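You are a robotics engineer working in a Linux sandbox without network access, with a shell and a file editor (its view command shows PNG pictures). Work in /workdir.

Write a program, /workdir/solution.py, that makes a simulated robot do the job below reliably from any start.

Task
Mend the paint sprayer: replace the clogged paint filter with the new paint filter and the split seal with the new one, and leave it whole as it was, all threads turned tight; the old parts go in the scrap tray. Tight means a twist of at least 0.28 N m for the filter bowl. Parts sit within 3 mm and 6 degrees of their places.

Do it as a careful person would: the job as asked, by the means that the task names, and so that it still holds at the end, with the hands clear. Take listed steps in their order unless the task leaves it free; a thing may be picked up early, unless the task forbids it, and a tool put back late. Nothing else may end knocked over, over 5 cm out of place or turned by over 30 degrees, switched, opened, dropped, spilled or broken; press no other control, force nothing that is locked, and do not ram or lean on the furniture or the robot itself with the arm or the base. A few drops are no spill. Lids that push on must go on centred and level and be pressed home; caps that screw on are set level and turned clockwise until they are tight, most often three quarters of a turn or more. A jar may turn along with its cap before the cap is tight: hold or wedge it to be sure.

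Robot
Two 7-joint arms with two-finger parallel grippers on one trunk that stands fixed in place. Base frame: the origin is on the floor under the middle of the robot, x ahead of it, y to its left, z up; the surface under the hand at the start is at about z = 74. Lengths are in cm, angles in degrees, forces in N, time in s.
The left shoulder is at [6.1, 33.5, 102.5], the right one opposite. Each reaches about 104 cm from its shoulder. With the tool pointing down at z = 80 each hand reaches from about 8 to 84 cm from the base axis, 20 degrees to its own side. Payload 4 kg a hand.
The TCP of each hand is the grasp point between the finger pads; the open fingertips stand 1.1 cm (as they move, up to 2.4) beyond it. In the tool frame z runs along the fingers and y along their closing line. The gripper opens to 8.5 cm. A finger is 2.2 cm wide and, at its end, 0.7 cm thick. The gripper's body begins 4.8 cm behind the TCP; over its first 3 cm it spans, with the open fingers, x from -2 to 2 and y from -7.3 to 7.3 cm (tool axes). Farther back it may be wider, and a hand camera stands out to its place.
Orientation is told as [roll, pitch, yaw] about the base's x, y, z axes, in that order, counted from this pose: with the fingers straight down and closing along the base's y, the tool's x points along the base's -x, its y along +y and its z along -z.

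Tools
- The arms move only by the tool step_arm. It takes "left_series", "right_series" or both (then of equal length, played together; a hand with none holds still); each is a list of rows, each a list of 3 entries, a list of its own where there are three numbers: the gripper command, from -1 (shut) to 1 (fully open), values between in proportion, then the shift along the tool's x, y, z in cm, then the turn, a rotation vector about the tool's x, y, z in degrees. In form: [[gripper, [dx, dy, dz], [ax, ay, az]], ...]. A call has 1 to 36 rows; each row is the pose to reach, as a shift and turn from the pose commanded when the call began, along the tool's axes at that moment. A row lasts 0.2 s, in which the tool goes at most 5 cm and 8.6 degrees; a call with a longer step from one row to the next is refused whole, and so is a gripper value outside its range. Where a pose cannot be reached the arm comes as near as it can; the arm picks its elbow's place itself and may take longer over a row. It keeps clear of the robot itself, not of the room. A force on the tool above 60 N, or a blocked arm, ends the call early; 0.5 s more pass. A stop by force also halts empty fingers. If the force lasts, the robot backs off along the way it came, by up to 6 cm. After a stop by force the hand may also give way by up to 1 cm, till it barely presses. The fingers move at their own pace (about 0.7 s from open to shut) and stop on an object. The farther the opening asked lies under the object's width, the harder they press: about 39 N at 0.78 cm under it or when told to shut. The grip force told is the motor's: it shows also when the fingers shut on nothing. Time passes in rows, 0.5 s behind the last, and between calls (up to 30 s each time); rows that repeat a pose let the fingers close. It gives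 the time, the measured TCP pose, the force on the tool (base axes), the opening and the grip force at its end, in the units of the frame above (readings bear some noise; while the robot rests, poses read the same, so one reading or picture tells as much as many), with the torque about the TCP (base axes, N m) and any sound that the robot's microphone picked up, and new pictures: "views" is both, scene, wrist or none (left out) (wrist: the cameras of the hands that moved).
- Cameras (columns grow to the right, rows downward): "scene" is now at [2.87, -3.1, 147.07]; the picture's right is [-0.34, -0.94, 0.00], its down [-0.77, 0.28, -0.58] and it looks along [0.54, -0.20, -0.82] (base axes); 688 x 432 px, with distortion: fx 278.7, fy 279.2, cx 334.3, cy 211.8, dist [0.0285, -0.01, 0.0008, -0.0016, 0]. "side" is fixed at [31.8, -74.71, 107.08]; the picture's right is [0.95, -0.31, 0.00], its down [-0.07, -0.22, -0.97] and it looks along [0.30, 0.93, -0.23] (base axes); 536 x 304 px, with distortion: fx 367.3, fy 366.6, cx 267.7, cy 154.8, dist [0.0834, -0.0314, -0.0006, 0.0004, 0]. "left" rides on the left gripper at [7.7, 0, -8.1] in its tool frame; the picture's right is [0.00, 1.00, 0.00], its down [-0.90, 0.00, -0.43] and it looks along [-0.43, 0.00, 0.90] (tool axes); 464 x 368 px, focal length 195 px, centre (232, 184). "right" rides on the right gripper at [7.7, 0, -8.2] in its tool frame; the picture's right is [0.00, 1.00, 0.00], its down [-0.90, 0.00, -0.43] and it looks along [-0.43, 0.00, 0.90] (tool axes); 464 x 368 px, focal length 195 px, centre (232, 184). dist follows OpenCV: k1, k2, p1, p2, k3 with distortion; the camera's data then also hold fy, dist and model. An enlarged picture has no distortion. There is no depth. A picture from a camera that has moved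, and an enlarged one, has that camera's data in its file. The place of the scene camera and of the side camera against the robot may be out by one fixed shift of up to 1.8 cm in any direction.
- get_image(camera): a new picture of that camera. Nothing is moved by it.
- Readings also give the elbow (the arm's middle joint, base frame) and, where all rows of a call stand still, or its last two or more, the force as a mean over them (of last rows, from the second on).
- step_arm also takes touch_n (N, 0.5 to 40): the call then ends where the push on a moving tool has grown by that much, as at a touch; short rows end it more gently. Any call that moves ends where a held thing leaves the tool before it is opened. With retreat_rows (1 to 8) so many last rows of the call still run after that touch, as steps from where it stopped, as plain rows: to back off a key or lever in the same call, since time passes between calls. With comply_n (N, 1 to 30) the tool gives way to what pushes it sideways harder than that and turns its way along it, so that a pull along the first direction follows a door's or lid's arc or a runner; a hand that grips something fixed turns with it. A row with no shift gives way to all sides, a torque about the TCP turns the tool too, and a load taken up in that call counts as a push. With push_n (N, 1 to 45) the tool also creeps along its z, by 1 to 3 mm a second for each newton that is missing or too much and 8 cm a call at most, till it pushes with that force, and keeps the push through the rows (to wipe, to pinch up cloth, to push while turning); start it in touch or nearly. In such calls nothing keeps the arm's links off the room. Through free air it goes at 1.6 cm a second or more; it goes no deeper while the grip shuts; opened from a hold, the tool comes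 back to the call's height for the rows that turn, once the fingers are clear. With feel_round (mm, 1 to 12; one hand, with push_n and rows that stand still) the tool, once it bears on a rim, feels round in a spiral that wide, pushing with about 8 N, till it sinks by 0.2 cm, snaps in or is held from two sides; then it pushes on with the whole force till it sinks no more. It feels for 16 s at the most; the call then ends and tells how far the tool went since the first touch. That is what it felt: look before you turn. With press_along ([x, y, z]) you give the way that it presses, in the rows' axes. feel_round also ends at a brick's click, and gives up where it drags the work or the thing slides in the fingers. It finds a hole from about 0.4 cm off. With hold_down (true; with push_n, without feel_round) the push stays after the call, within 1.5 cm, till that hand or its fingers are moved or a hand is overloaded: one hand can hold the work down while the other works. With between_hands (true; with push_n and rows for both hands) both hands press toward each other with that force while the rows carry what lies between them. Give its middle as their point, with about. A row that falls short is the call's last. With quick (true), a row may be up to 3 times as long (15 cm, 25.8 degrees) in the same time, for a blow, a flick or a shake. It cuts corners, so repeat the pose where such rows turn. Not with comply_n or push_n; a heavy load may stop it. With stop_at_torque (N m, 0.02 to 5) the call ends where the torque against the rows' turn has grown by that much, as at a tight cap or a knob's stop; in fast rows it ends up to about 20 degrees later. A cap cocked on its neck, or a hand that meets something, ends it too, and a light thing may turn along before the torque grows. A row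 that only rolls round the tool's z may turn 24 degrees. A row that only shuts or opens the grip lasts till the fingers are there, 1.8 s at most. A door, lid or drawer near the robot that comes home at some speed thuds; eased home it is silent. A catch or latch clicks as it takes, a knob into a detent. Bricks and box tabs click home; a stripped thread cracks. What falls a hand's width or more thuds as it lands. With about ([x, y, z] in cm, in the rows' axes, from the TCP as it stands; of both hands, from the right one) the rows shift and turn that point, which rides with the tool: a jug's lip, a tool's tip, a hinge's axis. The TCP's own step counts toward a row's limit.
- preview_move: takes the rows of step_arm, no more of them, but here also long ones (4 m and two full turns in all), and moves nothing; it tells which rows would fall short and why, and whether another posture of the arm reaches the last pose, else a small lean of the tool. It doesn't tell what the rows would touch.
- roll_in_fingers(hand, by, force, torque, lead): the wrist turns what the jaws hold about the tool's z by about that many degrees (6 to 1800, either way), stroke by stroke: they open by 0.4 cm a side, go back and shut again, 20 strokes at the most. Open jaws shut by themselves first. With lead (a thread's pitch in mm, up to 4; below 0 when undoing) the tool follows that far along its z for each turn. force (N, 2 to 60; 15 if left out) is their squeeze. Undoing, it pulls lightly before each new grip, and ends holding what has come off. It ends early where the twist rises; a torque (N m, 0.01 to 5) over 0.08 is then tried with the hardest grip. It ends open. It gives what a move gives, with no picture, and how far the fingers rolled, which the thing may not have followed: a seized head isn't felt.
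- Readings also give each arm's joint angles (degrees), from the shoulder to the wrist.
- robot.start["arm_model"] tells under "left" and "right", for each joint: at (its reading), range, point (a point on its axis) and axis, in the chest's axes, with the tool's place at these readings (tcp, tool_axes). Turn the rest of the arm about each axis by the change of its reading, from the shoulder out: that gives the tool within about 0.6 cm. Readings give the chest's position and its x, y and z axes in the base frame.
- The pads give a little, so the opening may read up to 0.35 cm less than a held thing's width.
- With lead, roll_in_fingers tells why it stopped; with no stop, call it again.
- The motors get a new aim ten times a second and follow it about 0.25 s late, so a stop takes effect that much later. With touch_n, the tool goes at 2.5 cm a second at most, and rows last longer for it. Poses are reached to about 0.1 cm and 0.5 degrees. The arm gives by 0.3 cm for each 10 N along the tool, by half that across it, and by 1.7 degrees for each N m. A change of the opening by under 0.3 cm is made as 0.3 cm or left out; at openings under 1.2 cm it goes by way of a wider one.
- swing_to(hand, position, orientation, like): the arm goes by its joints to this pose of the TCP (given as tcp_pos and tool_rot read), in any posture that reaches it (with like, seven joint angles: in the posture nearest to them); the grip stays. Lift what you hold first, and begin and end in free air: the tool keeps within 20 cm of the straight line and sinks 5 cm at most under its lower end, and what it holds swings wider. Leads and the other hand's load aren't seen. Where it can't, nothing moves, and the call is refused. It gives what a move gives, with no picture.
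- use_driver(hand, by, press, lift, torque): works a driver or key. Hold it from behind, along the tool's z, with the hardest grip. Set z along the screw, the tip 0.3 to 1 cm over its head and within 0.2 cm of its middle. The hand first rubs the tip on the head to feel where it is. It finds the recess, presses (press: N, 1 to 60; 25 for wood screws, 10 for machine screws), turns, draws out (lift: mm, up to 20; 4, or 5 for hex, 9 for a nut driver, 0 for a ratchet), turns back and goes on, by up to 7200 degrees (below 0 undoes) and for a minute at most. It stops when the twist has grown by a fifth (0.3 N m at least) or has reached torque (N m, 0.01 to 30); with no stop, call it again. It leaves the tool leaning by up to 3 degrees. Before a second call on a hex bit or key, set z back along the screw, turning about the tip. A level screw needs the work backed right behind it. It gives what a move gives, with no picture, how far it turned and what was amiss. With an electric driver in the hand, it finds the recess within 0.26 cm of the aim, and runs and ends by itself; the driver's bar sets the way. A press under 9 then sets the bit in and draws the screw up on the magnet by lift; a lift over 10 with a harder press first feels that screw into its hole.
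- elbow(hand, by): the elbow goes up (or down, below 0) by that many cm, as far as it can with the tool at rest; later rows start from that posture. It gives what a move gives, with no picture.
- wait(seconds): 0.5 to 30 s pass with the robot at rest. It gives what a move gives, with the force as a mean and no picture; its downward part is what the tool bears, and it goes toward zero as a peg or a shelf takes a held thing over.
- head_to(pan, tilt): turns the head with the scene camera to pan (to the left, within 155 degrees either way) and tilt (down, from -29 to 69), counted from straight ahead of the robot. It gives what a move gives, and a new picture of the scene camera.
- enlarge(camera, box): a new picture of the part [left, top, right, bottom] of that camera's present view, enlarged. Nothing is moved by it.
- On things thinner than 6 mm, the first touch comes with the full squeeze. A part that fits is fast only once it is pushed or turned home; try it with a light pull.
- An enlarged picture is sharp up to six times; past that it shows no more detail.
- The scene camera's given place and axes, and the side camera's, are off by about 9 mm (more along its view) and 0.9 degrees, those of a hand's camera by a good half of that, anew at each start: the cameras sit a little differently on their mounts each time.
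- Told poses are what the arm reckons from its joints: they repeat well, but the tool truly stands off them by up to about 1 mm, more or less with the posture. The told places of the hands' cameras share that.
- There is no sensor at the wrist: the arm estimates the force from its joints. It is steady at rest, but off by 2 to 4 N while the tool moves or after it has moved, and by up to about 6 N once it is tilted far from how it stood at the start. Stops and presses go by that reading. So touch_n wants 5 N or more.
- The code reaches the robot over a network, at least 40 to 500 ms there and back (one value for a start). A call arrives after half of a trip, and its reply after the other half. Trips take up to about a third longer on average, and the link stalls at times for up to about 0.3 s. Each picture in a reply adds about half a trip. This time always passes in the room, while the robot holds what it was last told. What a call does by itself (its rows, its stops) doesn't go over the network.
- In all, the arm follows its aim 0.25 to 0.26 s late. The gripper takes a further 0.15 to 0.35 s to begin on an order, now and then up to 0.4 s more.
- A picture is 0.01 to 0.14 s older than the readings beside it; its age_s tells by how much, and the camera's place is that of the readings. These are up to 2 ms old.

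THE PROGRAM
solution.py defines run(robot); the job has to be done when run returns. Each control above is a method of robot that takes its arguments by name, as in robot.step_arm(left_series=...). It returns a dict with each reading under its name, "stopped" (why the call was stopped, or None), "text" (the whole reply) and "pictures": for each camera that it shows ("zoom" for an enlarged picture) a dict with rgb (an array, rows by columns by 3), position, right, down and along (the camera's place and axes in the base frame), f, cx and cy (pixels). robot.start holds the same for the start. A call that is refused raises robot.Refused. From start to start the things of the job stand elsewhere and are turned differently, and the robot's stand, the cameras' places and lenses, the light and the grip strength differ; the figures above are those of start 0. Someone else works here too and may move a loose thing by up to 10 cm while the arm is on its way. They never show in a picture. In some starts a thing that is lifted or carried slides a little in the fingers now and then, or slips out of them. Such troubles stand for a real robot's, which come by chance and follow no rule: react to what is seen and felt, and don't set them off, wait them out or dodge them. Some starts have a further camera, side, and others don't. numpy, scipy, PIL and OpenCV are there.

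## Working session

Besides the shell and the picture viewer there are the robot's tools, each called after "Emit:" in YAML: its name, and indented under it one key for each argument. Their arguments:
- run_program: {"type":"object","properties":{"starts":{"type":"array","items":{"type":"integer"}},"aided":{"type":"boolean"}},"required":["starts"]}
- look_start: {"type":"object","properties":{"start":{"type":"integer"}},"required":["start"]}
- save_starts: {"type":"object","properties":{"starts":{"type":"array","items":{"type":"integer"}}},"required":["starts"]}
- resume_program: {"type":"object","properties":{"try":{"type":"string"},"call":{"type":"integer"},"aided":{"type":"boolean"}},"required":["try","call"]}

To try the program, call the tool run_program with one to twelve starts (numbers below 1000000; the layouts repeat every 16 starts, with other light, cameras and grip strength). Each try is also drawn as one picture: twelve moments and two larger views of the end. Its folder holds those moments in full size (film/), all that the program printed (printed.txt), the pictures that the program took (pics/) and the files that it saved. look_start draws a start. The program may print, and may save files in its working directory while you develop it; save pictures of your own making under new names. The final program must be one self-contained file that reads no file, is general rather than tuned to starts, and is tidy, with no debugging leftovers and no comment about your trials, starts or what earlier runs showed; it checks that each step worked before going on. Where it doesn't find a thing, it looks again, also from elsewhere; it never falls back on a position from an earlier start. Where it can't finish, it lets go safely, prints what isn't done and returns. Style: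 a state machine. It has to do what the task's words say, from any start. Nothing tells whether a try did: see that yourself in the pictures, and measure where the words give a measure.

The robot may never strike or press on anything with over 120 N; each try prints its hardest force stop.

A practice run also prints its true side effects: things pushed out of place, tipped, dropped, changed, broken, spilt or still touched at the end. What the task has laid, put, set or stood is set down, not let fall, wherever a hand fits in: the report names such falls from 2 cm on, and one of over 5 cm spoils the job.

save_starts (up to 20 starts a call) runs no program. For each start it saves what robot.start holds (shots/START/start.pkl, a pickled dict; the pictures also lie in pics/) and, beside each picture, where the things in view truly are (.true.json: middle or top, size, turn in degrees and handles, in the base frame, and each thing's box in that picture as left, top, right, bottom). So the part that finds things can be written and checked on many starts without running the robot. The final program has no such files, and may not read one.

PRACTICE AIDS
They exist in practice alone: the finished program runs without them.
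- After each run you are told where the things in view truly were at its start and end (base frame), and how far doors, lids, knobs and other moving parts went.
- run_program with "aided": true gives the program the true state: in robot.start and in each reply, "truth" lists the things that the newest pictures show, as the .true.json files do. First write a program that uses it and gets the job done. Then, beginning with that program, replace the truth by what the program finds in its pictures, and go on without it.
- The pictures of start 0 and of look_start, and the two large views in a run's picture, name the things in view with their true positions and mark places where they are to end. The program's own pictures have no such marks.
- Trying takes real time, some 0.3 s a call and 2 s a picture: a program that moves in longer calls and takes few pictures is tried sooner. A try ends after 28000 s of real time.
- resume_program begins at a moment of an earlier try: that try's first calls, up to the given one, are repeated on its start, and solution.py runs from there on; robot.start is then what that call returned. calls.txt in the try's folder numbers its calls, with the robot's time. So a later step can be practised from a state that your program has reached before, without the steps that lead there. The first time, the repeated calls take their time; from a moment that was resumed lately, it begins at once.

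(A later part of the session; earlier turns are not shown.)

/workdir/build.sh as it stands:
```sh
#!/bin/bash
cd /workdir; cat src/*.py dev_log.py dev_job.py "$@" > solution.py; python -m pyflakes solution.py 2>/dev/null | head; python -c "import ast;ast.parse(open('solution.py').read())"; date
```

```bash
cd /workdir && cat src/60_work.py
```

```text
# ---------------------------------------------------------------- looking round

class Looker:
    """Brings the cameras to where they are needed, and finds things with them."""

    def __init__(self, robot):
        self.robot = robot
        self.bench = Bench()
        self.planner = Planner(self.bench)
        self.arms = [Arm(robot, "right"), Arm(robot, "left")]
        self.bench.claim([arm.pose.p for arm in self.arms])
        self.early_views = []

    def park(self, arm):
        if np.linalg.norm(arm.pose.p - arm.rest.p) > 1.5:
            arm.go(self.planner.route(arm, arm.rest))
        arm.unwind()

    def rise_clear(self, arm, height=None):
        """Lifts the hand and its load above a height, or else above everything on the bench."""
        arm.go(subdivided(self.planner.climb(arm, arm.pose, body_of(arm.opening, arm.load), height)))

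    def travel(self, arm, goal):
        """Moves one hand with the other at rest; into uncharted space it feels its way."""
        for other in self.arms:
            if other is not arm:
                self.park(other)
        route, body = self.planner.route(arm, goal), body_of(arm.opening, arm.load)
        charted = max((k for k, pose in enumerate(route, 1) if self.bench.trespass(pose.to_world(body)) < 9), default=0)
        if charted<len(route): log('feeling',len(route)-charted,goal.p)
        arm.go(route[:charted])
        arm.go(route[charted:], touch_n=15)
        arm.check_hold()

    def views(self, point, radius, count=3, whole=False, slope=0.0):
        """Pictures of the space round a point, each from another side."""
        arms = [arm for arm in self.arms if arm.load is not None] or self.arms
        eyes = self.planner.eyes_over(point, radius, (0, 0.3, 0.55))
        marks = rim(point, UP, 0.4 * radius, 6)[0]
        solids = [solid for solid in self.bench.solids() if solid.top() > point[2] + 1 and solid.distance(point) > 0]
        costs = [4 * np.mean(~in_sight(eye, marks, solids, 1.5))
                 + 2 * abs(flat_distance(eye, point) / (eye - point)[2] - slope) for eye in eyes]
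        options = [(cost, arm, pose, k) for arm in arms
                   for cost, pose, k in self.planner.viewpoints(arm, point, radius, eyes)]
        for _ in range(count if options else 0):
            _, arm, pose, k = min(options, key=lambda o: o[0] + costs[o[3]] + self.planner.effort(o[1], o[2]))
            costs = [cost + 0.15 * max(35 - angle_between(eye - point, eyes[k] - point), 0)
                     for cost, eye in zip(costs, eyes)]
            self.travel(arm, pose)
            view = arm.look(None if whole else ball(point, radius))
            view.aim, view.span = point, radius + (7.0 if whole else 0.0)
            yield view

    def overviews(self):
        """Pictures that together cover the bench."""
        for x, y in ((6, -6), (-8, -4), (14, -14), (-4, 16), (14, 4), (-4, -22), (8, 28)):
            yield from self.views(self.bench.sprayer.to_world([x, y, 2.0]), 15.0, 1, whole=True)

    def see(self, view, guesses, loose=True):
        """The part at the guess that the picture bears out best, or None."""
        fits = []
        for guess in guesses:
            if guess.name == "old seal" and self.bench.at_home(guess):
                foot, share = measure_neck(view, self.bench.sprayer.p, True)
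                seal = self.bench.home(guess.name, foot)
                fits.append((seal, min(share + 0.2, 2 * cracks_of(view, seal))))
            else:
                part, share = measure_part(view, guess, loose)
                if part.name == "old seal" and self.bench.on_neck(part):
                    share = min(share, 2 * cracks_of(view, part))
                fits.append((part, share))
        part, share = max(fits, key=lambda fit: fit[1], default=(None, 0))
        if part is not None: log('see',part.name,part.centre,part.axis,round(share,2),len(fits),'truth',_tr(part.name))
        return part if share > (0.55 if loose else 0.4) else None

    def guesses(self, view, name):
        """Where in a picture a part may be: on the neck, on the peg, or where something like it has turned up."""
        bench = self.bench
        fixed = [bench.home(name)]
        if name == "bowl":
            fixed.append(fixed[0].placed(fixed[0].centre + UP * (THREAD_LENGTH + 0.4)))
            fixed += spot_standing_bowl(view, bench.gearbox_top(), 5.0)
        if name == "new seal":
            fixed.append(seal_at(name, bench.block.p + UP * (PEG_SHOULDER + SEAL_THICKNESS / 2)))
        fixed = [guess for guess in fixed if flat_distance(guess.centre, view.aim) < view.span]
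        spotted = [guess for guess in spot_part(view, name, view.aim, view.span)
                   if min(solid.distance(guess.centre + UP * 0.9) for solid in bench.solids()) > 0]
        if name == "bowl":
            return [guess for guess in fixed + spotted if shading_of(view, guess) > 0.4]
        if name != "new filter":
            spotted = [guess for guess in spotted if bench.in_tray(guess.centre)
                       or all(measure_part(early, guess, True)[1] < 0.55 for early in self.early_views)]
        return fixed + spotted

    def locate(self, name):
        """Looks for a missing part, where it may be and then all over the bench; tells whether it was found."""
        bench = self.bench
        places = [at_height(place, BENCH_Z + 2) for place in bench.missing[name]]
        near = [self.views(place, 11.0, 2) for k, place in enumerate(places)
                if all(flat_distance(place, other) > 6 for other in places[:k])]
        if name == "bowl":
            near.append(self.views(bench.gearbox_top() + UP * BOWL_LENGTH / 2, 9.0, 1))
        for view in itertools.chain(*near, self.overviews()):
            guess = self.see(view, self.guesses(view, name))
            for close in () if guess is None else self.close_views(guess, 2):
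                part = self.see(close, [guess] + [other for other in self.guesses(close, name)
                                                  if flat_distance(other.centre, guess.centre) < guess.length + 1])
                if part is not None and (name != "bowl" or shading_of(close, part) > 0.5):
                    bench.record(part, close.pose.p)
                    if bench.askew(bench.parts[name]):
                        bench.record(fit_part(list(self.close_views(part, 3)), part, outline_for(part),
                                              [0.6, 0.6, 0.6, 10.0, 10.0], (0.4, 0.2, 0.1, 0.05))[0])
                    return True
        return False

    def close_views(self, part, count):
        return self.views(part.centre, part.length / 2 + 3.0, count, slope=0.45)

    def locate_tray(self, guess):
        """Measures the tray, near a guess or wherever it stands, and finds the old parts that should lie in it."""
        bench = self.bench
        scrap = [name for name in OLD_PARTS if name in bench.parts and bench.in_tray(bench.parts[name].centre)]
        for guess in itertools.chain([guess], map(spot_tray, self.overviews())):
            for view in () if guess is None else self.views(guess.p + UP * 2, 11.0, 2):
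                tray = find_tray(view)
                if tray is not None:
                    bench.tray = tray
                    bench.claim(Box("tray", tray, *TRAY_BOX).surface(20.0))
                    for name in scrap:
                        part = self.see(view, [spot for spot in spot_part(view, name, tray.p, TRAY_HALF)
                                               if bench.in_tray(spot.centre)])
                        if part is None:
                            bench.doubt(name, tray.p)
                        else:
                            bench.record(part, view.pose.p)
                    return
        raise Setback("the scrap tray does not show")

    def free_places(self, name, all_round):
        """(cost, place) for clear spots for a part, away from the front edge and from where the work goes on.

        Unless all_round, the search ends with the first picture that shows good ones."""
        bench, solids = self.bench, self.bench.solids(["bench"])
        shun = [bench.sprayer.p, bench.tray.p] + [part.centre for part in bench.without(name).parts.values()]
        found = []
        for x, y in ((-2, 14), (6, -14), (-4, 4), (8, 22)):
            centre = bench.sprayer.to_world([x, y, 0.0])
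            for view in self.views(centre, 15.0, 1, whole=True):
                places, room = plain_room(view, centre, 26.0, solids)
                places, room = places[::3, ::3].reshape(-1, 3), room[::3, ::3].ravel()
                for solid in solids:
                    room = np.minimum(room, np.min([solid.distance(places + UP * h) for h in (0.5, 5.0)], axis=0))
                near = np.min([np.linalg.norm((places - point)[:, :2], axis=1) for point in shun], axis=0)
                behind = places[:, 0] - bench.front
                cost = (3.0 * np.maximum(6.0 - room, 0) + 0.9 * np.maximum(17.0 - near, 0)
                        + 0.36 * np.linalg.norm(places - bench.sprayer.p, axis=1)
                        + 0.45 * np.maximum(bench.outside(places), 0) + 1.3 * np.maximum(20.0 - behind, 0))
                usable = (room > 3.8) & (behind > 0) & (bench.outside(places) < 12.0)
                found += zip(cost[usable], places[usable])
            if not all_round and sum(cost < 21.0 for cost, _ in found) > 3:
                break
        chosen = []
        for cost, place in sorted(found, key=lambda entry: entry[0]):
            if len(chosen) < 40 and all(flat_distance(place, other) > 3.0 for _, other in chosen):
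                chosen.append((cost, place))
        if not chosen:
            raise Setback("no clear spot shows on the bench")
        log('places',[(round(float(c),1),p[:2].round().tolist()) for c,p in chosen])
        return chosen


def first_found(finder, views):
    """What the finder makes of the first view in which it finds anything, or None."""
    return next((found for found in map(finder, views) if found is not None), None)


# ---------------------------------------------------------------- handwork

class Worker(Looker):
    """Taking, fitting and setting down, with whichever arm suits."""

    def __init__(self, robot):
        super().__init__(robot)
        self.handled = None         # the part that a hand is on its way to, or busy with

    def reach_for(self, name, targets, rises=(HOVER, HOVER), grips=None):
        """Brings an open hand round a part, in a grip that suits one of the targets.

        Gives the arm, and the part in its frame."""
        self.handled, bench = name, self.bench
        task = self.arms, bench.parts[name], grips or GRIPS[name], targets, rises, np.inf if grips else AWKWARD_COST
        plan, room = self.planner.best_grip(*task), 2.4 if name == "bowl" and not grips else FINGER_ROOM
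        if plan is None and grips:
            plan, room = Planner(bench, cramped=True).best_grip(*task), TIGHT_ROOM
        if plan is None:
            self.handled = next((other for other in bench.movable() if other != name
                                 and Planner(bench.without(other), bool(grips)).best_grip(*task)), name)
            raise (Setback if grips and self.handled == name else Awkward)(f"no hand fits round the {name}")
        arm, load, pose, part = plan
        self.rise_clear(arm)
        arm.set_opening(width_of(load) + room)
        try:
            self.travel(arm, pose.shifted(way_out(pose) * HOVER))
        except Setback:
            bench.snags.append(pose)
            raise
        view = arm.look(np.concatenate([ball(part.end(end), part.radius + 1.2) for end in (1, -1)]))
        seen = self.see(view, [part], loose=False)
        if seen is None or flat_distance(seen.centre, part.centre) > 0.8:
            raise Setback(f"the {name} is not where it was")
        seen = seen.placed(at_height(seen.centre, part.centre[2]), part.axis if part.axis[2] > 0.5 else seen.axis)
        bench.parts[name] = seen
        pose = aligned(pose, load, seen)
        arm.settle(pose.shifted(way_out(pose) * HOVER), 0.05)
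        if arm.feel(-way_out(pose) * HOVER, 9.0, 0.5):
            bench.snags.append(pose)
            raise Setback(f"the hand met something on its way to the {name}")
        arm.settle(pose, 0.05)
        return arm, load

    def take(self, name, targets, rise=HOVER, grips=None):
        """Picks a part up; gives the arm. rise is how high it will have to hover at the target."""
        arm, load = self.reach_for(name, targets, (HOVER, rise), grips)
        if fingertip(2 * load.radius) - load.centre[2] < SEAL_THICKNESS / 2 and "seal" in name:
            arm.set_opening(2 * load.radius + 0.7)
            arm.feel(-UP * 0.8, 5.0, 0.1)
            load = load_for(load, 0, SEAL_THICKNESS / 2)
        arm.set_opening(width_of(load) - SQUEEZE)
        arm.load = load
        arm.check_hold()
        self.lift(arm, HOVER)
        return arm

    def lift(self, arm, rise):
        if arm.feel(UP * 1.5, 15.0, 0.3):
            arm.check_hold()
            raise Setback(f"the {arm.load.name} does not come free")
        self.bench.parts.pop(arm.load.name, None)
        arm.shift(UP * (rise - 1.5), 1.5)
        arm.check_hold()

    def has_swung(self, arm):
        """Lifts the bowl till it could hang free, and sees whether it has swung in the fingers."""
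        before = arm.load
        self.rise_clear(arm, BENCH_Z + HOVER)
        arm.check_hold()
        arm.load = measure_swing(arm.look(past_load=False), before)
        log('swing',round(angle_between(arm.load.axis, before.axis)),arm.load.carried(arm.pose).centre,arm.load.carried(arm.pose).axis,'truth',_tr('bowl'))
        return angle_between(arm.load.axis, before.axis) > 10

    def hover_over(self, arm, targets, rise=HOVER):
        """Carries the load to above the best of the targets; gives the pose that has it there."""
        _, pose, _ = self.planner.best_pose(arm, arm.load, targets, rise)
        if pose is None:
            raise Setback(f"the hand cannot bring the {arm.load.name} to its place")
        self.travel(arm, pose.shifted(UP * rise))
        return pose

    def lower(self, arm, pose, beyond):
        """Goes straight down to the pose, gently, till a touch; gives how far above the pose that was."""
        gap = arm.pose.p[2] - pose.p[2]
        if gap < 1.6 or not arm.feel(-UP * (gap - 1.3), 7.0, 0.45):
            arm.settle(pose.shifted(UP * 1.3))
            if not arm.feel(-UP * (1.3 + beyond), 6.0, 0.12):
                raise Setback(f"nothing bears the {arm.load.name}")
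        arm.check_hold()
        return arm.pose.p[2] - pose.p[2]

    def release(self, arm):
        load, arm.load = arm.load, None
        self.bench.record(load.carried(arm.pose))
        arm.set_opening(width_of(load) + FINGER_ROOM)
        arm.shift(way_out(arm.pose) * HOVER, 1.0)

    def confirm(self, arm, name):
        """Looks at a part that the hand has just left."""
        part = self.bench.parts[name]
        view = arm.look(np.concatenate([ball(part.end(end), part.radius + 1.4) for end in (1, -1)]))
        seen = self.see(view, [part])
        if seen is None:
            self.bench.doubt(name)
        else:
            self.bench.record(seen, view.pose.p)
        self.handled = None

    def rest_places(self, part, any_way=False):
        """(cost, target) for a part on clear spots of the bench, from where it can be taken up again.

        With any_way, it may be anywhere round the sprayer, and may lie."""
        height = SEAL_RELEASE if "seal" in part.name else part.length / 2
        standing = [(cost, part.placed(place + UP * height)) for cost, place in self.free_places(part.name, any_way)]
        targets = sorted(self.planner.handy(self.arms, standing, GRIPS[part.name]), key=lambda entry: entry[0])
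        if any_way and "seal" not in part.name:
            height, grips = (BOWL_LYING, TIPPING_GRIPS) if part.name == "bowl" else (part.radius, GRIPS[part.name])
            lying = [(2 * cost, part.placed(at_height(target.centre, BENCH_Z + height), turn(UP * heading)[:, 0]))
                     for cost, target in targets[:10] for heading in range(0, 360, 30)]
            targets += self.planner.handy(self.arms, lying, grips)
        return targets

    def put_aside(self, arm, targets):
        """Sets the load down at one of the targets on the bench."""
        name = arm.load.name
        for _ in range(3):
            pose = self.hover_over(arm, targets)
            taken = arm.load.carried(pose)
            if self.measure_load(arm) is not None:
                pose = aligned(pose, arm.load, taken)
                arm.settle(pose.shifted(UP * HOVER), 0.1)
            if self.lower(arm, pose, 2.5) < 1.0 or name != "bowl":
                self.release(arm)
                self.confirm(arm, name)
                return
            targets = [(cost, target) for cost, target in targets if flat_distance(target.centre, taken.centre) > 2.0]
            arm.shift(UP * HOVER, 1.0)
        raise Setback(f"the {name} met something before it was down")

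    def fit(self, arm, rise, tolerance):
        """Lowers the load on to the neck till it is at its depth."""
        name = arm.load.name
        short = UP * (THREAD_LENGTH if name == "bowl" else 0.0)

        def target_at(foot):
            return self.bench.home(name, foot + short)

        pose = self.hover_over(arm, [(0, target_at(self.bench.sprayer.p))], rise)
        for along, across in FIT_NUDGES:
            self.stand_aside(arm, pose.shifted(UP * rise))
            foot = self.sight(arm)
            way = unit(at_height(arm.pose.R[:, 0], 0))
            pose = aligned(pose, arm.load, target_at(foot + tolerance * (along * way + across * np.cross(UP, way))))
            arm.settle(pose.shifted(UP * rise), 0.05)
            gap = self.lower(arm, pose, 0.9)
            log('fit gap',name,round(gap,2),'foot',foot,'nudge',along,across)
            if 0.3 < gap < 1.6:
                arm.feel_round(4)
                arm.check_hold()
                gap = arm.pose.p[2] - pose.p[2]
                log('after feel_round',round(gap,2),arm.pose.p-pose.p,arm.force)
            if gap < 0.35:
                return
            self.lift(arm, max(rise - gap, 1.6))
        raise Setback(f"the {name} does not go home")

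    def stand_aside(self, arm, hover):
        """Steps back from above the neck till the load no longer hides it from the camera."""
        away = unit(at_height(self.bench.sprayer.p - arm.eye(hover), 0))
        marks = rim(self.bench.neck(NECK_TOP), UP, 1.5, 12)[0]
        body = body_of(arm.opening, arm.load)

        def cost(pose):
            hidden = ~in_sight(arm.eye(pose), marks, hand_boxes(pose, arm.opening) + [arm.load.carried(pose)])
            return (10 * hidden.mean() + arm.strain(pose) + 0.3 * self.planner.risk([pose], body)
                    + 0.1 * np.linalg.norm(pose.p - hover.p))

        pose = min((hover.shifted(away * back + UP * up) for back in range(5) for up in (0, 1.5)), key=cost)
        arm.go(straight(arm.pose, pose, 1.5))
        arm.check_hold()

    def measure_load(self, arm, *others):
        """Measures how the load sits in the fingers; gives the picture, which covers the other points too, or None."""
        load = arm.load.carried(arm.pose)
        view = arm.look(np.concatenate([*(ball(load.end(end), load.radius + 0.7) for end in (1, -1)), *others]),
                        past_load=False)
        load = self.see(view, [arm.load.carried(view.tool)])
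        if load is None:
            return None
        arm.load = load.carried(view.tool.inverse())
        view.blockers.append(load)
        return view

    def sight(self, arm):
        """Measures the load in the fingers and, in the same picture, the neck; gives the neck's foot."""
        bench, load = self.bench, arm.load
        view = self.measure_load(arm, ball(bench.neck(NECK_SEAT), 2.8))
        if view is None:
            raise Setback(f"the {load.name} does not show in the fingers")
        if load.name == "bowl":
            view.blockers.append(bench.home("new filter"))
            seal, share = measure_part(view, bench.home("new seal"), False)
            foot = at_height(seal.centre, BENCH_Z)
        else:
            foot, share = measure_neck(view, bench.sprayer.p, load.name == "new filter")
        log('sight',load.name,arm.load.centre,arm.load.axis,'neck',foot,round(share,2))
        return foot if share > 0.45 and flat_distance(foot, bench.sprayer.p) < 0.6 else bench.sprayer.p

    def free_hand(self, arm):
        """Gets a hand out of whatever it was doing: what it holds is set down, or let go where it is fast."""
        arm.follow([arm.pose])
        if arm.holding() and not arm.feel(UP * 1.5, 15.0, 0.3):
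            self.bench.parts.pop(arm.load.name, None)
            try:
                self.put_aside(arm, self.rest_places(arm.load, any_way=True))
            except Setback:
                self.lower_till_borne(arm)
        self.let_go(arm)
        try:
            self.park(arm)
        except Setback:
            arm.follow(self.planner.climb(arm, arm.pose, body_of(arm.opening)))
            arm.shift(UP * max(arm.rest.p[2] - arm.pose.p[2], 0.5))
            arm.swing_to_rest()

    def lower_till_borne(self, arm):
        if arm.holding():
            arm.feel(UP * (BENCH_Z - arm.pose.p[2]), 7.0, 0.45)

    def let_go(self, arm):
        """Opens the fingers, and has what they were holding looked for again."""
        if arm.load is not None:
            self.bench.doubt(arm.load.name, arm.load.carried(arm.pose).centre)
            width, arm.load = width_of(arm.load), None
            arm.set_opening(width + FINGER_ROOM)
```

```bash
cd /workdir && cat src/70_job.py
```

```text
# ---------------------------------------------------------------- the job

class Job(Worker):
    """The state machine. Each state is a method that checks its own result and names the next state."""

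    def __init__(self, robot):
        super().__init__(robot)
        self.gearbox = self.ring = self.rough_tray = None
        self.charted = False
        self.tight = True
        self.tries = collections.Counter()

    def run(self, state="survey"):
        while state != "end":
            self.tries[state] += 1
            if self.tries[state] > MORE_TRIES.get(state, STEP_TRIES):
                state = "give_up"
            log('STATE',state); _snap(self,state)
            try:
                state = getattr(self, state)()
            except (Setback, self.robot.Refused) as setback:
                print(f"{state}: {setback}")
                state = "end" if state == "give_up" else "bring_out" if isinstance(setback, Awkward) else "recover"
        undone = [text for _, text in self.open_steps()]
        print("Not done: " + "; ".join(undone) + "." if undone else "The sprayer is mended.")

    def open_steps(self):
        """(state, what is amiss) for all that is still to do, in order."""
        if not self.charted:
            return [("survey", "the sprayer and its parts were not found")]
        bench = self.bench

        def scrapped(name):
            return name in bench.parts and bench.in_tray(bench.parts[name].centre)

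        def fitted(name):
            return name in bench.parts and bench.at_home(bench.parts[name])

        steps = [(scrapped("old filter"), "scrap_filter", "the clogged filter is not in the tray"),
                 (scrapped("old seal"), "scrap_seal", "the split seal is not in the tray"),
                 (fitted("new seal"), "fit_seal", "the new seal is not fitted"),
                 (fitted("new filter"), "fit_filter", "the new filter is not fitted"),
                 ("bowl" in bench.parts and bench.on_neck(bench.parts["bowl"]), "put_on_bowl", "the bowl is not on"),
                 (self.tight, "tighten_bowl", "the bowl is not tight")]
        return [(state, text) for done, state, text in steps if not done]

    # -- choosing the next step

    def decide(self):
        bench = self.bench
        if not self.charted:
            return "survey"
        if bench.missing:
            return "find_part"
        if self.handled is not None:
            return "look_over"
        if any(name not in bench.parts for name in ("bowl", "new seal", "new filter")):
            return "give_up"
        if bench.parts["bowl"].axis[2] < 0.99 and not bench.on_neck(bench.parts["bowl"]):
            self.handled = "bowl"
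            return "bring_out"
        hopeless = [state for name, state in zip(OLD_PARTS, ("scrap_filter", "scrap_seal")) if name not in bench.parts
                    or self.tries[state] >= STEP_TRIES and not bench.on_neck(bench.parts[name])]
        steps = [state for state, _ in self.open_steps() if state not in hopeless]
        if bench.on_neck(bench.parts["bowl"]) and ("fit_seal" in steps or "fit_filter" in steps):
            return "take_off_bowl"
        return steps[0] if steps else "inspect"

    def recover(self):
        """Frees the hands, and has the part that was being handled looked for again."""
        for arm in sorted(self.arms, key=lambda arm: arm.load is None):
            self.free_hand(arm)
        if self.handled is not None:
            self.bench.doubt(self.handled)
        return "decide"

    def look_over(self):
        """After a setback, has what a falling part may have struck looked for again."""
        bench = self.bench
        covered = "bowl" in bench.parts and bench.on_neck(bench.parts["bowl"])
        for name, part in list(bench.parts.items()):
            safe = "seal" in name or bench.in_tray(part.centre) or covered and bench.on_neck(part)
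            if name != self.handled and not safe:
                bench.doubt(name)
        self.handled = None
        self.locate_tray(bench.tray)
        return "decide"

    def bring_out(self):
        """Moves a part that has fallen, or is in the way, to a clear spot."""
        part = self.bench.parts[self.handled]
        if self.bench.on_neck(part):
            return "scrap_filter" if part.name == "old filter" else "recover"
        targets = self.rest_places(part, any_way=True)
        arm = self.take(part.name, targets, grips=SPARE_GRIPS[part.name.split()[-1]])
        if may_swing(arm.load) and self.has_swung(arm):
            axis = UP * np.sign(arm.load.carried(arm.pose).axis[2])
            targets = [(cost, target.placed(target.centre, axis)) for cost, target in targets if target.axis[2] > 0.5]
        self.put_aside(arm, targets)
        return "decide"

    def find_part(self):
        name = next(iter(self.bench.missing))
        if not self.locate(name):
            print(f"The {name} does not show anywhere.")
            del self.bench.missing[name]
        return "decide"

    def give_up(self):
        """Lets go of what is held on whatever lies under it, and takes the hands away."""
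        for arm in self.arms:
            self.lower_till_borne(arm)
            self.let_go(arm)
        for arm in self.arms:
            self.free_hand(arm)
        return "end"

    # -- getting to know the bench

    def survey(self):
        """Finds the sprayer and the new seal roughly, with the head's camera."""
        for arm in self.arms:
            self.park(arm)
        for pan, tilt in (self.robot.start["head pan, tilt"], (0, 52), (25, 50), (-25, 50), (50, 50), (-50, 50)):
            scene = View(self.robot.head_to(pan=pan, tilt=tilt)["pictures"]["scene"])
            for gearbox, _ in spot_gearboxes(scene)[:3]:
                level = at_height(gearbox, BENCH_Z + PEG_SHOULDER + SEAL_THICKNESS / 2)
                close = View(enlarged(self.robot, "scene", scene, rim(level, UP, 33.0, 8)[0]))
                for ring in spot_rings(close, "new seal", level, 33.0):
                    if np.hypot(*ring.centre[:2]) < FARTHEST:
                        self.gearbox, self.ring, self.rough_tray = gearbox, ring.centre, spot_tray(scene)
                        self.bench.clear_ground()
                        self.bench.claim(np.concatenate([ball(gearbox, 5.0), ball(ring.centre, 3.0)]))
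                        return "calibrate"
        raise Setback("the sprayer and the new seal do not show")

    def calibrate(self):
        """Measures how each hand's camera sits on its mount, from views of the new seal."""
        for arm in self.arms[::-1]:
            views, marks, centre, worst = [], [], self.ring, np.inf
            for pose in self.planner.calibration_poses(arm, centre):
                self.travel(arm, pose)
                view = arm.look(ball(centre, 5.0 if views else 8.0))
                for guess in spot_rings(view, "new seal", centre, 3.0 if views else 6.0)[:1]:
                    seal, share = fit_part([view], guess, ring_edge, [1] * 5, (0.3, 0.15, 0.07, 0.04))
                    if share > 0.5:
                        views.append(view)
                        marks.append(view.project(seal.centre))
                        arm.mount, centre, worst = solve_mount(views, marks, self.ring)
            if len(views) < 4 or worst > 0.2:
                arm.mount = np.zeros(6)
                raise Setback(f"the views of the {arm.side} camera do not agree")
            arm.mount, centre = refine_mount(views, arm.mount, centre)
            log('mount',arm.side,arm.mount,centre,len(views),round(worst,3))
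            self.ring = at_height(centre, self.ring[2])
        return "chart"

    def chart(self):
        """Measures where everything stands."""
        bench = self.bench
        block = first_found(lambda view: find_block(view, self.ring), self.views(self.ring, 11.0))
        between = at_height(self.gearbox + 6.0 * unit(self.ring - self.gearbox), BENCH_Z + 12.0)
        sprayer = first_found(find_sprayer, self.views(between, 13.0, 4))
        if sprayer is None or block is None:
            raise Setback("the sprayer or the seal's block does not show")
        bench.sprayer, bench.block = sprayer, block
        bench.parts = {name: bench.home(name) for name in ("bowl", *OLD_PARTS)}
        bench.parts["new seal"] = seal_at("new seal", self.ring)
        bench.clear_ground()
        bench.claim(np.concatenate([solid.surface(20.0) for solid in bench.solids(["bench"])]))
        self.locate_tray(self.rough_tray)
        bench.front = bench.ground[:, 0].min()
        self.early_views = list(itertools.islice(self.overviews(), 4))
        spot = first_found(lambda view: self.see(view, spot_new_filter(view)), self.early_views)
        bench.doubt("new filter")
        if spot is not None:
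            bench.doubt("new filter", spot.centre)
            bench.claim(ball(spot.centre, 2.0))
        self.charted = True
        return "decide"

    # -- the steps

    def take_off_bowl(self):
        bench = self.bench
        targets = self.rest_places(bench.parts["bowl"])
        raised = bench.parts["bowl"].centre[2] - bench.home("bowl").centre[2]
        arm, load = self.reach_for("bowl", targets, (BOWL_RISE, HOVER))
        self.tight = False
        self.unscrew(arm, max(raised - 0.2, 0) / THREAD_LENGTH * THREAD_DEGREES)
        arm.load = load
        self.lift(arm, BOWL_RISE - 1.0)
        self.put_aside(arm, targets)
        return "decide"

    def unscrew(self, arm, undone):
        """Undoes the bowl, already undone by so many degrees, till it follows a light pull."""
        may_be_free = undone > THREAD_DEGREES / 2
        for _ in range(8):
            if may_be_free:
                arm.set_opening(2 * CAP_RADIUS - SQUEEZE)
                pose = arm.pose
                if not arm.feel(UP * 1.2, 12.0, 0.15):
                    return
                log('still fast',arm.pose.p-pose.p,arm.force)
                arm.go([pose])
            rolled, stop = arm.roll_part(-max(THREAD_DEGREES + 40 - undone, 120))
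            undone += rolled
            may_be_free = undone > THREAD_DEGREES or bool(stop)
        arm.set_opening(FULL_OPENING)
        raise Setback("the bowl does not come off its thread")

    def scrap_filter(self):
        return self.scrap("old filter")

    def scrap_seal(self):
        return self.scrap("old seal")

    def scrap(self, name):
        arm = self.take(name, self.tray_places(name))
        pose = self.hover_over(arm, self.tray_places(name))
        tray, share = fit_level_box(arm.look(), "red", self.bench.tray, TRAY_BOX, 0.2, (0.8, 0.4, 0.2))
        log('tray',round(share,2),round(flat_distance(tray.p, self.bench.tray.p),2))
        if share < 0.68 or flat_distance(tray.p, self.bench.tray.p) > 0.8:
            self.locate_tray(self.bench.tray)
            pose = self.hover_over(arm, self.tray_places(name))
        self.lower(arm, pose, 2.5)
        self.release(arm)
        self.handled = None
        self.locate_tray(self.bench.tray)
        return "decide"

    def tray_places(self, name):
        """(cost, target) for an old part in the tray: the filter lies along a wall if a hand can lay it so."""
        tray, places = self.bench.tray, []
        for side in range(0, 360, 90):
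            frame = Pose(tray.p + UP * TRAY_FLOOR, tray.R @ turn(UP * side))
            if name == "old filter":
                places += [(0, filter_at(name, frame.to_world([-1.6, y, FILTER_RADIUS]), frame.R[:, 0]))
                           for y in (-1.3, 1.3)]
                places.append((25, filter_at(name, frame.to_world([2.0, 2.0, FILTER_LENGTH / 2]))))
            else:
                places += [(0, seal_at(name, frame.to_world([3.0, y, SEAL_RELEASE - TRAY_FLOOR]))) for y in (-1, 0, 1)]
        others = [part for part in self.bench.parts.values() if part.name != name]
        gaps = [min(other.distance(target.surface(1.0)).min() for other in others) for _, target in places]
        return [(cost + 2 * max(2.0 - gap, 0), target) for (cost, target), gap in zip(places, gaps) if gap > 0.4]

    def fit_seal(self):
        return self.fit_new("new seal", 0.09)

    def fit_filter(self):
        return self.fit_new("new filter", 0.16)

    def fit_new(self, name, tolerance):
        bench = self.bench
        arm = self.take(name, [(0, bench.home(name))])
        self.fit(arm, HOVER, tolerance)
        self.release(arm)
        self.confirm(arm, name)
        if name in bench.parts and bench.at_home(bench.parts[name]):
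            bench.parts[name] = bench.home(name)
        return "decide"

    def put_on_bowl(self):
        arm = self.take("bowl", [(0, self.bench.home("bowl", self.bench.neck(THREAD_LENGTH)))], BOWL_RISE)
        self.fit(arm, BOWL_RISE, 0.2)
        self.bench.parts["bowl"], arm.load = arm.load.carried(arm.pose), None
        return self.screw_down(arm)

    def tighten_bowl(self):
        arm, _ = self.reach_for("bowl", [(0, self.bench.home("bowl"))])
        return self.screw_down(arm)

    def screw_down(self, arm):
        """Turns the bowl till it bears the torque without turning, and looks whether it has come down to its place."""
        bench, turned, held = self.bench, 0.0, False
        while not held and turned < 2 * THREAD_DEGREES:
            rolled, stop = arm.roll_part(1800, torque=TIGHT_TORQUE if turned < 1.3 * THREAD_DEGREES else LEAST_TORQUE)
            turned += max(rolled, 100)
            held = "twist" in stop and rolled < 15
        bench.parts["bowl"] = bench.home("bowl")
        arm.set_opening(FULL_OPENING)
        arm.shift(UP * HOVER, 1.0)
        self.confirm(arm, "bowl")
        if "bowl" in bench.parts and not bench.at_home(bench.parts["bowl"]):
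            print("The bowl has not come down on its thread.")
            return "take_off_bowl"
        self.tight = held
        return "decide"

    def inspect(self):
        """A last look into the tray; then the hands go to rest."""
        self.locate_tray(self.bench.tray)
        if self.bench.missing:
            return "decide"
        for arm in self.arms:
            self.park(arm)
        return "end"


def run(robot):
    Job(robot).run()
```

```bash
cd /workdir && cat dev_drop.py x_bowl3.py && ./build.sh dev_drop.py x_bowl3.py
```

```text
# ===== dev: lets go of parts on purpose
DROPS=[]   # (name, nth carry, fraction or None for random, lean)
STOP_AFTER_LOCATE=False
_seen=collections.Counter()
_tv=Looker.travel
def travel(self,arm,goal):
    if arm.load is not None and np.linalg.norm(goal.p-arm.pose.p)>5:
        name=arm.load.name; _seen[name]+=1
        for n,k,frac,lean in DROPS:
            if (n,k)==(name,_seen[name]):
                rng=np.random.default_rng(int(abs(sum(DEV.robot.start['left_joint angles'])*10))+len(n))
                for other in self.arms:
                    if other is not arm: self.park(other)
                poses=self.planner.route(arm,goal)
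                f=rng.uniform(0.15,0.95) if frac is None else frac
                k=max(int(f*len(poses)),1)
                if k>4: arm.go(poses[:k-4]); poses=poses[k-4:]; k=4
                poses=poses[:k+3]
                if lean:
                    arm.go(poses[:k]); w=turn(UP*rng.uniform(0,360))[0]*lean
                    arm.go(straight(arm.pose,Pose(arm.pose.p+UP*1.0,turn(w)@arm.pose.R))); poses=[arm.pose]*3; k=1
                s=arm.pose; wide=(width_of(arm.load)+0.6)/FULL_OPENING*2-1
                rows=[[arm.grip if i<k-2 else wide,s.to_local(p.p).tolist(),turn_of(s.R.T@p.R).tolist()] for i,p in enumerate(poses)]
                arm.read(arm.robot.step_arm(**{arm.side+'_series':rows+rows[-1:]*2},views='none'))
                arm.follow([arm.pose],hold=3)
                log('DROPPED',name,round(f,2),arm.load.carried(poses[min(k-1,len(poses)-1)]).centre)
                raise Setback('dev drop')
    _tv(self,arm,goal)
Looker.travel=travel
_loc=Looker.locate
def locate(self,name):
    r=_loc(self,name); log('LOCATED',name,r,self.bench.parts[name].centre if r else '',self.bench.parts[name].axis if r else '','truth',_tr(name))
    if STOP_AFTER_LOCATE and _seen: raise SystemExit
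    return r
Looker.locate=locate
_run=run
_pob=Job.put_on_bowl
_once=[]
def put_on_bowl(self):
    if not _once and not DROPS: _once.append(1); DROPS.append(('bowl',_seen['bowl']+1,None,0))
    return _pob(self)
Job.put_on_bowl=put_on_bowl
def run(robot):
    if int(abs(sum(robot.start['right_joint angles'])*10))%2: DROPS.append(('bowl',1,None,0))
    _run(robot)
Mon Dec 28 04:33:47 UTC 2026
```

Emit:
run_program:
  starts: [608,610,611,619,616,622]
  aided: true

```text
start 608: the program ran to its end; ended at 938 s after 299 calls; force stops 0; side effects: none; picture: runs/070_start608/film.png
truly, at the start (base frame, cm): new seal middle [66.5, -7.5, 76.6], turned 180.0 degrees; new paint filter middle [60.7, -2.3, 77.6], turned 95.0 degrees; filter bowl middle [59.0, 5.0, 84.6], turned -90.0 degrees; scrap tray top [50.8, -17.5, 74.4], turned -93.0 degrees; countertop sample middle [55.0, 39.5, 74.9], turned 3.0 degrees
truly, at the end (base frame, cm): new seal middle [59.0, 5.0, 81.0], turned -150.0 degrees; new paint filter middle [59.0, 5.0, 84.4], turned 125.0 degrees; filter bowl middle [59.0, 5.0, 84.6], turned -30.0 degrees; clogged paint filter middle [49.0, -18.9, 75.6], turned -4.0 degrees; split seal middle [53.6, -17.7, 74.6], turned -150.0 degrees; scrap tray top [50.8, -17.5, 74.4], turned -93.0 degrees; tub of joint compound middle [52.0, -57.0, 93.5], turned -76.0 degrees; cup of water middle [51.0, -77.0, 93.5], turned -86.0 degrees; countertop sample middle [55.0, 39.5, 74.9], turned 3.0 degrees; brown mailer right front ear middle [49.8, 57.7, 74.1], turned to -0.0 degrees (shut 90.0, open 0.0); compound mixer paddle middle [75.7, -62.0, 126.9], turned to -0.0 degrees (shut 0.0, open 360.0); brown mailer right inner wall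 middle [59.0, 49.8, 74.1], turned to 0.0 degrees (shut 90.0, open 0.0); brown mailer right wall top middle [59.0, 53.3, 74.1], turned to 0.0 degrees (shut 90.0, open 0.0); brown mailer right outer wall middle [59.0, 56.9, 74.1], turned to 0.0 degrees (shut 90.0, open 0.0); brown mailer front wall middle [49.7, 70.0, 74.1], turned to 0.0 degrees (shut 90.0, open 0.0)
truly, parts that move: compound mixer paddle turns from 0 (shut) to 360 (open) degrees: -0 at the start, -0 to -0 on the way, -0 at the end; brown mailer right front ear turns from 90 (shut) to 0 (open) degrees: -0 at the start, -0 to -0 on the way, -0 at the end; brown mailer right inner wall turns from 90 (shut) to 0 (open) degrees: 0 at the start, 0 to 0 on the way, 0 at the end; brown mailer right wall top turns from 90 (shut) to 0 (open) degrees: 0 at the start, 0 to 0 on the way, 0 at the end; brown mailer right outer wall turns from 90 (shut) to 0 (open) degrees: 0 at the start, 0 to 0 on the way, 0 at the end; brown mailer front wall turns from 90 (shut) to 0 (open) degrees: 0 at the start, 0 to 0 on the way, 0 at the end; brown mailer right back ear turns from 90 (shut) to 0 (open) degrees: 0 at the start, 0 to 0 on the way, 0 at the end
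take_off_bowl: dev drop
The sprayer is mended.

start 610: the program ran to its end; ended at 579 s after 157 calls; force stops 0; side effects: none; picture: runs/070_start610/film.png
truly, at the start (base frame, cm): new seal middle [66.5, -2.5, 76.6], turned 180.0 degrees; new paint filter middle [75.7, -11.0, 77.6], turned -57.0 degrees; filter bowl middle [59.0, 10.0, 84.6], turned -90.0 degrees; scrap tray top [71.1, 11.4, 74.4], turned 90.0 degrees; countertop sample middle [55.0, 44.5, 74.9], turned 3.0 degrees; tub of joint compound middle [52.0, -52.0, 93.5], turned -76.0 degrees
truly, at the end (base frame, cm): new seal middle [66.5, -2.5, 76.6], turned 180.0 degrees; new paint filter middle [75.7, -11.0, 77.6], turned -57.0 degrees; filter bowl middle [92.5, 47.4, 76.6], turned -126.0 degrees; clogged paint filter middle [59.0, 10.0, 84.4], turned -90.0 degrees; split seal middle [59.0, 10.0, 81.0], turned -90.0 degrees; scrap tray top [71.1, 11.4, 74.4], turned 90.0 degrees; tub of joint compound middle [52.0, -52.0, 93.5], turned -76.0 degrees; cup of water middle [51.0, -72.0, 93.5], turned -86.0 degrees; countertop sample middle [55.0, 44.5, 74.9], turned 3.0 degrees; brown mailer right front ear middle [49.8, 62.7, 74.1], turned to -0.0 degrees (shut 90.0, open 0.0); brown mailer right inner wall middle [59.0, 54.8, 74.1], turned to 0.0 degrees (shut 90.0, open 0.0); brown mailer right wall top middle [59.0, 58.3, 74.1], turned to 0.0 degrees (shut 90.0, open 0.0); brown mailer right outer wall middle [59.0, 61.9, 74.1], turned to 0.0 degrees (shut 90.0, open 0.0); door sample middle [70.0, 44.5, 74.9], turned -4.0 degrees
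truly, parts that move: brown mailer right front ear turns from 90 (shut) to 0 (open) degrees: -0 at the start, -0 to -0 on the way, -0 at the end; brown mailer right inner wall turns from 90 (shut) to 0 (open) degrees: 0 at the start, 0 to 0 on the way, 0 at the end; brown mailer right wall top turns from 90 (shut) to 0 (open) degrees: 0 at the start, 0 to 0 on the way, 0 at the end; brown mailer right outer wall turns from 90 (shut) to 0 (open) degrees: 0 at the start, 0 to 0 on the way, 0 at the end; brown mailer right back ear turns from 90 (shut) to 0 (open) degrees: 0 at the start, 0 to 0 on the way, 0 at the end; brown mailer right lid wing turns from 90 (shut) to 0 (open) degrees: 0 at the start, 0 to 0 on the way, 0 at the end; brown mailer back wall turns from 90 (shut) to 0 (open) degrees: -0 at the start, -0 to -0 on the way, -0 at the end; brown mailer front wall turns from 90 (shut) to 0 (open) degrees: 0 at the start, 0 to 0 on the way, 0 at the end
take_off_bowl: dev drop
bring_out: the bowl is not where it was
The bowl does not show anywhere.
Not done: the clogged filter is not in the tray; the split seal is not in the tray; the new seal is not fitted; the new filter is not fitted; the bowl is not on; the bowl is not tight.

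start 611: the program ran to its end; ended at 1188 s after 451 calls; force stops 0; side effects: none; picture: runs/070_start611/film.png
truly, at the start (base frame, cm): new seal middle [66.5, -12.5, 76.6], turned 180.0 degrees; new paint filter middle [75.6, -0.6, 77.6], turned 28.0 degrees; filter bowl middle [59.0, 0.0, 84.6], turned -90.0 degrees; scrap tray top [61.3, -25.3, 74.4], turned -122.0 degrees; tub of joint compound middle [52.0, -62.0, 93.5], turned -76.0 degrees
truly, at the end (base frame, cm): new seal middle [59.0, -0.1, 81.0], turned -151.0 degrees; new paint filter middle [59.0, 0.0, 84.4], turned -145.0 degrees; filter bowl middle [59.0, 0.0, 84.6], turned -169.0 degrees; clogged paint filter middle [63.2, -25.6, 75.6], turned -122.0 degrees; split seal middle [59.6, -27.8, 74.6], turned -180.0 degrees; scrap tray top [61.3, -25.3, 74.4], turned -122.0 degrees; tub of joint compound middle [52.0, -62.0, 93.5], turned -76.0 degrees; brown mailer right front ear middle [49.8, 52.7, 74.1], turned to -0.0 degrees (shut 90.0, open 0.0); countertop sample middle [55.0, 34.5, 74.9], turned 3.0 degrees; brown mailer right inner wall middle [59.0, 44.8, 74.1], turned to 0.0 degrees (shut 90.0, open 0.0); brown mailer right wall top middle [59.0, 48.3, 74.1], turned to 0.0 degrees (shut 90.0, open 0.0); brown mailer right outer wall middle [59.0, 51.9, 74.1], turned to 0.0 degrees (shut 90.0, open 0.0); cup of water middle [51.0, -82.0, 93.5], turned -86.0 degrees; brown mailer front wall middle [49.7, 65.0, 74.1], turned to 0.0 degrees (shut 90.0, open 0.0); compound mixer paddle middle [75.7, -67.0, 126.9], turned to -0.0 degrees (shut 0.0, open 360.0); brown mailer middle [59.0, 65.0, 74.1], turned -90.0 degrees
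truly, parts that move: compound mixer paddle turns from 0 (shut) to 360 (open) degrees: -0 at the start, -0 to -0 on the way, -0 at the end; brown mailer right front ear turns from 90 (shut) to 0 (open) degrees: -0 at the start, -0 to -0 on the way, -0 at the end; brown mailer right inner wall turns from 90 (shut) to 0 (open) degrees: 0 at the start, 0 to 0 on the way, 0 at the end; brown mailer right wall top turns from 90 (shut) to 0 (open) degrees: 0 at the start, 0 to 0 on the way, 0 at the end; brown mailer right outer wall turns from 90 (shut) to 0 (open) degrees: 0 at the start, 0 to 0 on the way, 0 at the end; brown mailer front wall turns from 90 (shut) to 0 (open) degrees: 0 at the start, 0 to 0 on the way, 0 at the end; brown mailer right back ear turns from 90 (shut) to 0 (open) degrees: 0 at the start, 0 to 0 on the way, 0 at the end
take_off_bowl: dev drop
fit_filter: no hand fits round the new filter
fit_filter: the new filter does not go home
The sprayer is mended.

start 619: the program ran to its end; ended at 1063 s after 377 calls; force stops 0; side effects: sprayer old filter on the floor; picture: runs/070_start619/film.png
truly, at the start (base frame, cm): new seal middle [66.5, -2.5, 76.6], turned -180.0 degrees; new paint filter middle [70.9, 2.5, 77.6], turned -135.0 degrees; filter bowl middle [59.0, 10.0, 84.6], turned -90.0 degrees; scrap tray top [54.3, -2.3, 74.4], turned -112.0 degrees; tub of joint compound middle [52.0, -52.0, 93.5], turned -76.0 degrees; scrap tray middle [54.3, -2.3, 75.5], turned -112.0 degrees
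truly, at the end (base frame, cm): new seal middle [58.9, 10.0, 81.0], turned -165.0 degrees; new paint filter middle [59.0, 10.0, 84.4], turned -135.0 degrees; filter bowl middle [59.0, 10.0, 84.6], turned -157.0 degrees; clogged paint filter middle [32.1, -17.7, 1.2], turned 110.0 degrees; split seal middle [57.1, -3.5, 74.6], turned -45.0 degrees; scrap tray top [54.3, -2.3, 74.4], turned -112.0 degrees; tub of joint compound middle [52.1, -52.7, 93.5], turned -76.0 degrees; cup of water middle [51.0, -72.0, 93.5], turned -86.0 degrees; countertop sample middle [55.0, 44.5, 74.9], turned 3.0 degrees; brown mailer right front ear middle [49.7, 62.8, 74.1], turned to -0.0 degrees (shut 90.0, open 0.0); brown mailer right inner wall middle [59.0, 54.8, 74.1], turned to 0.0 degrees (shut 90.0, open 0.0); brown mailer right wall top middle [59.0, 58.3, 74.1], turned to 0.0 degrees (shut 90.0, open 0.0); brown mailer right outer wall middle [59.0, 61.9, 74.1], turned to 0.0 degrees (shut 90.0, open 0.0)
truly, parts that move: brown mailer right front ear turns from 90 (shut) to 0 (open) degrees: -0 at the start, -0 to -0 on the way, -0 at the end; brown mailer right inner wall turns from 90 (shut) to 0 (open) degrees: 0 at the start, 0 to 0 on the way, 0 at the end; brown mailer right wall top turns from 90 (shut) to 0 (open) degrees: 0 at the start, 0 to 0 on the way, 0 at the end; brown mailer right outer wall turns from 90 (shut) to 0 (open) degrees: 0 at the start, 0 to 0 on the way, 0 at the end; brown mailer right back ear turns from 90 (shut) to 0 (open) degrees: 0 at the start, 0 to 0 on the way, 0 at the end; brown mailer front wall turns from 90 (shut) to 0 (open) degrees: 0 at the start, 0 to 0 on the way, 0 at the end; brown mailer back wall turns from 90 (shut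) to 0 (open) degrees: -0 at the start, -0 to -0 on the way, -0 at the end
take_off_bowl: dev drop
scrap_filter: the right hand was stopped: stopped in row 9 (right hand): the force on the tool changed by as much as was asked; the commanded pose now lies on the row's line, as far along as the tool got
The old filter does not show anywhere.
Not done: the clogged filter is not in the tray.

start 616: the program ran to its end; ended at 844 s after 261 calls; force stops 0; side effects: none; picture: runs/070_start616/film.png
truly, at the start (base frame, cm): new seal middle [66.5, -7.5, 76.6], turned -180.0 degrees; new paint filter middle [75.9, -10.2, 78.8], turned -151.0 degrees; filter bowl middle [59.0, 5.0, 84.6], turned -90.0 degrees; scrap tray top [53.9, -11.3, 74.4], turned -109.0 degrees; countertop sample middle [55.0, 39.5, 74.9], turned 3.0 degrees
truly, at the end (base frame, cm): new seal middle [59.0, 5.0, 81.0], turned -166.0 degrees; new paint filter middle [59.0, 5.0, 84.4], turned -121.0 degrees; filter bowl middle [59.0, 5.0, 84.6], turned -8.0 degrees; clogged paint filter middle [52.0, -12.5, 75.6], turned -19.0 degrees; split seal middle [56.5, -12.4, 74.6], turned -75.0 degrees; scrap tray top [54.0, -11.3, 74.4], turned -109.0 degrees; tub of joint compound middle [52.0, -57.0, 93.5], turned -76.0 degrees; cup of water middle [51.0, -77.0, 93.5], turned -86.0 degrees; countertop sample middle [55.0, 39.6, 74.9], turned 1.0 degrees; brown mailer right front ear middle [49.7, 57.8, 74.1], turned to -0.0 degrees (shut 90.0, open 0.0); brown mailer right inner wall middle [59.0, 49.8, 74.1], turned to 0.0 degrees (shut 90.0, open 0.0); brown mailer right wall top middle [59.0, 53.3, 74.1], turned to 0.0 degrees (shut 90.0, open 0.0); brown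 mailer right outer wall middle [59.0, 56.9, 74.1], turned to 0.0 degrees (shut 90.0, open 0.0); brown mailer front wall middle [49.6, 70.0, 74.1], turned to 0.0 degrees (shut 90.0, open 0.0)
truly, parts that move: brown mailer right front ear turns from 90 (shut) to 0 (open) degrees: -0 at the start, -0 to -0 on the way, -0 at the end; brown mailer right inner wall turns from 90 (shut) to 0 (open) degrees: 0 at the start, 0 to 0 on the way, 0 at the end; brown mailer right wall top turns from 90 (shut) to 0 (open) degrees: 0 at the start, 0 to 0 on the way, 0 at the end; brown mailer right outer wall turns from 90 (shut) to 0 (open) degrees: 0 at the start, 0 to 0 on the way, 0 at the end; brown mailer front wall turns from 90 (shut) to 0 (open) degrees: 0 at the start, 0 to 0 on the way, 0 at the end; brown mailer right back ear turns from 90 (shut) to 0 (open) degrees: 0 at the start, 0 to 0 on the way, 0 at the end; brown mailer right lid wing turns from 90 (shut) to 0 (open) degrees: 0 at the start, 0 to 0 on the way, 0 at the end; brown mailer back wall turns from 90 (shut) to 0 (open) degrees: -0 at the start, -0 to -0 on the way, -0 at the end
take_off_bowl: dev drop
The sprayer is mended.

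start 622: the program ran to its end; ended at 977 s after 330 calls; force stops 0; side effects: none; picture: runs/070_start622/film.png
truly, at the start (base frame, cm): new seal middle [66.5, -7.5, 76.6], turned 180.0 degrees; new paint filter middle [67.7, -15.0, 77.6], turned -88.0 degrees; filter bowl middle [59.0, 5.0, 84.6], turned -90.0 degrees; scrap tray top [54.4, -8.5, 74.4], turned -105.0 degrees; tub of joint compound middle [52.0, -57.0, 93.5], turned -76.0 degrees; scrap tray middle [54.4, -8.5, 75.5], turned -105.0 degrees
truly, at the end (base frame, cm): new seal middle [59.0, 4.9, 81.0], turned -120.0 degrees; new paint filter middle [59.0, 4.9, 84.4], turned -58.0 degrees; filter bowl middle [59.0, 5.0, 84.6], turned 74.0 degrees; clogged paint filter middle [56.2, -7.8, 75.6], turned -106.0 degrees; split seal middle [53.5, -11.5, 74.6], turned -150.0 degrees; scrap tray top [54.4, -8.5, 74.4], turned -105.0 degrees; tub of joint compound middle [52.0, -57.0, 93.5], turned -76.0 degrees; cup of water middle [51.0, -77.0, 93.5], turned -86.0 degrees; countertop sample middle [55.0, 39.5, 74.9], turned 3.0 degrees; brown mailer right front ear middle [49.8, 57.7, 74.1], turned to -0.0 degrees (shut 90.0, open 0.0); brown mailer right inner wall middle [59.0, 49.8, 74.1], turned to 0.0 degrees (shut 90.0, open 0.0); brown mailer right wall top middle [59.0, 53.3, 74.1], turned to 0.0 degrees (shut 90.0, open 0.0); brown mailer right outer wall middle [59.0, 56.9, 74.1], turned to 0.0 degrees (shut 90.0, open 0.0); brown mailer front wall middle [49.7, 70.0, 74.1], turned to 0.0 degrees (shut 90.0, open 0.0)
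truly, parts that move: brown mailer right front ear turns from 90 (shut) to 0 (open) degrees: -0 at the start, -0 to -0 on the way, -0 at the end; brown mailer right inner wall turns from 90 (shut) to 0 (open) degrees: 0 at the start, 0 to 0 on the way, 0 at the end; brown mailer right wall top turns from 90 (shut) to 0 (open) degrees: 0 at the start, 0 to 0 on the way, 0 at the end; brown mailer right outer wall turns from 90 (shut) to 0 (open) degrees: 0 at the start, 0 to 0 on the way, 0 at the end; brown mailer front wall turns from 90 (shut) to 0 (open) degrees: 0 at the start, 0 to 0 on the way, 0 at the end; brown mailer right back ear turns from 90 (shut) to 0 (open) degrees: 0 at the start, 0 to 0 on the way, 0 at the end; brown mailer right lid wing turns from 90 (shut) to 0 (open) degrees: 0 at the start, 0 to 0 on the way, 0 at the end; brown mailer back wall turns from 90 (shut) to 0 (open) degrees: -0 at the start, -0 to -0 on the way, -0 at the end
put_on_bowl: dev drop
The sprayer is mended.
```

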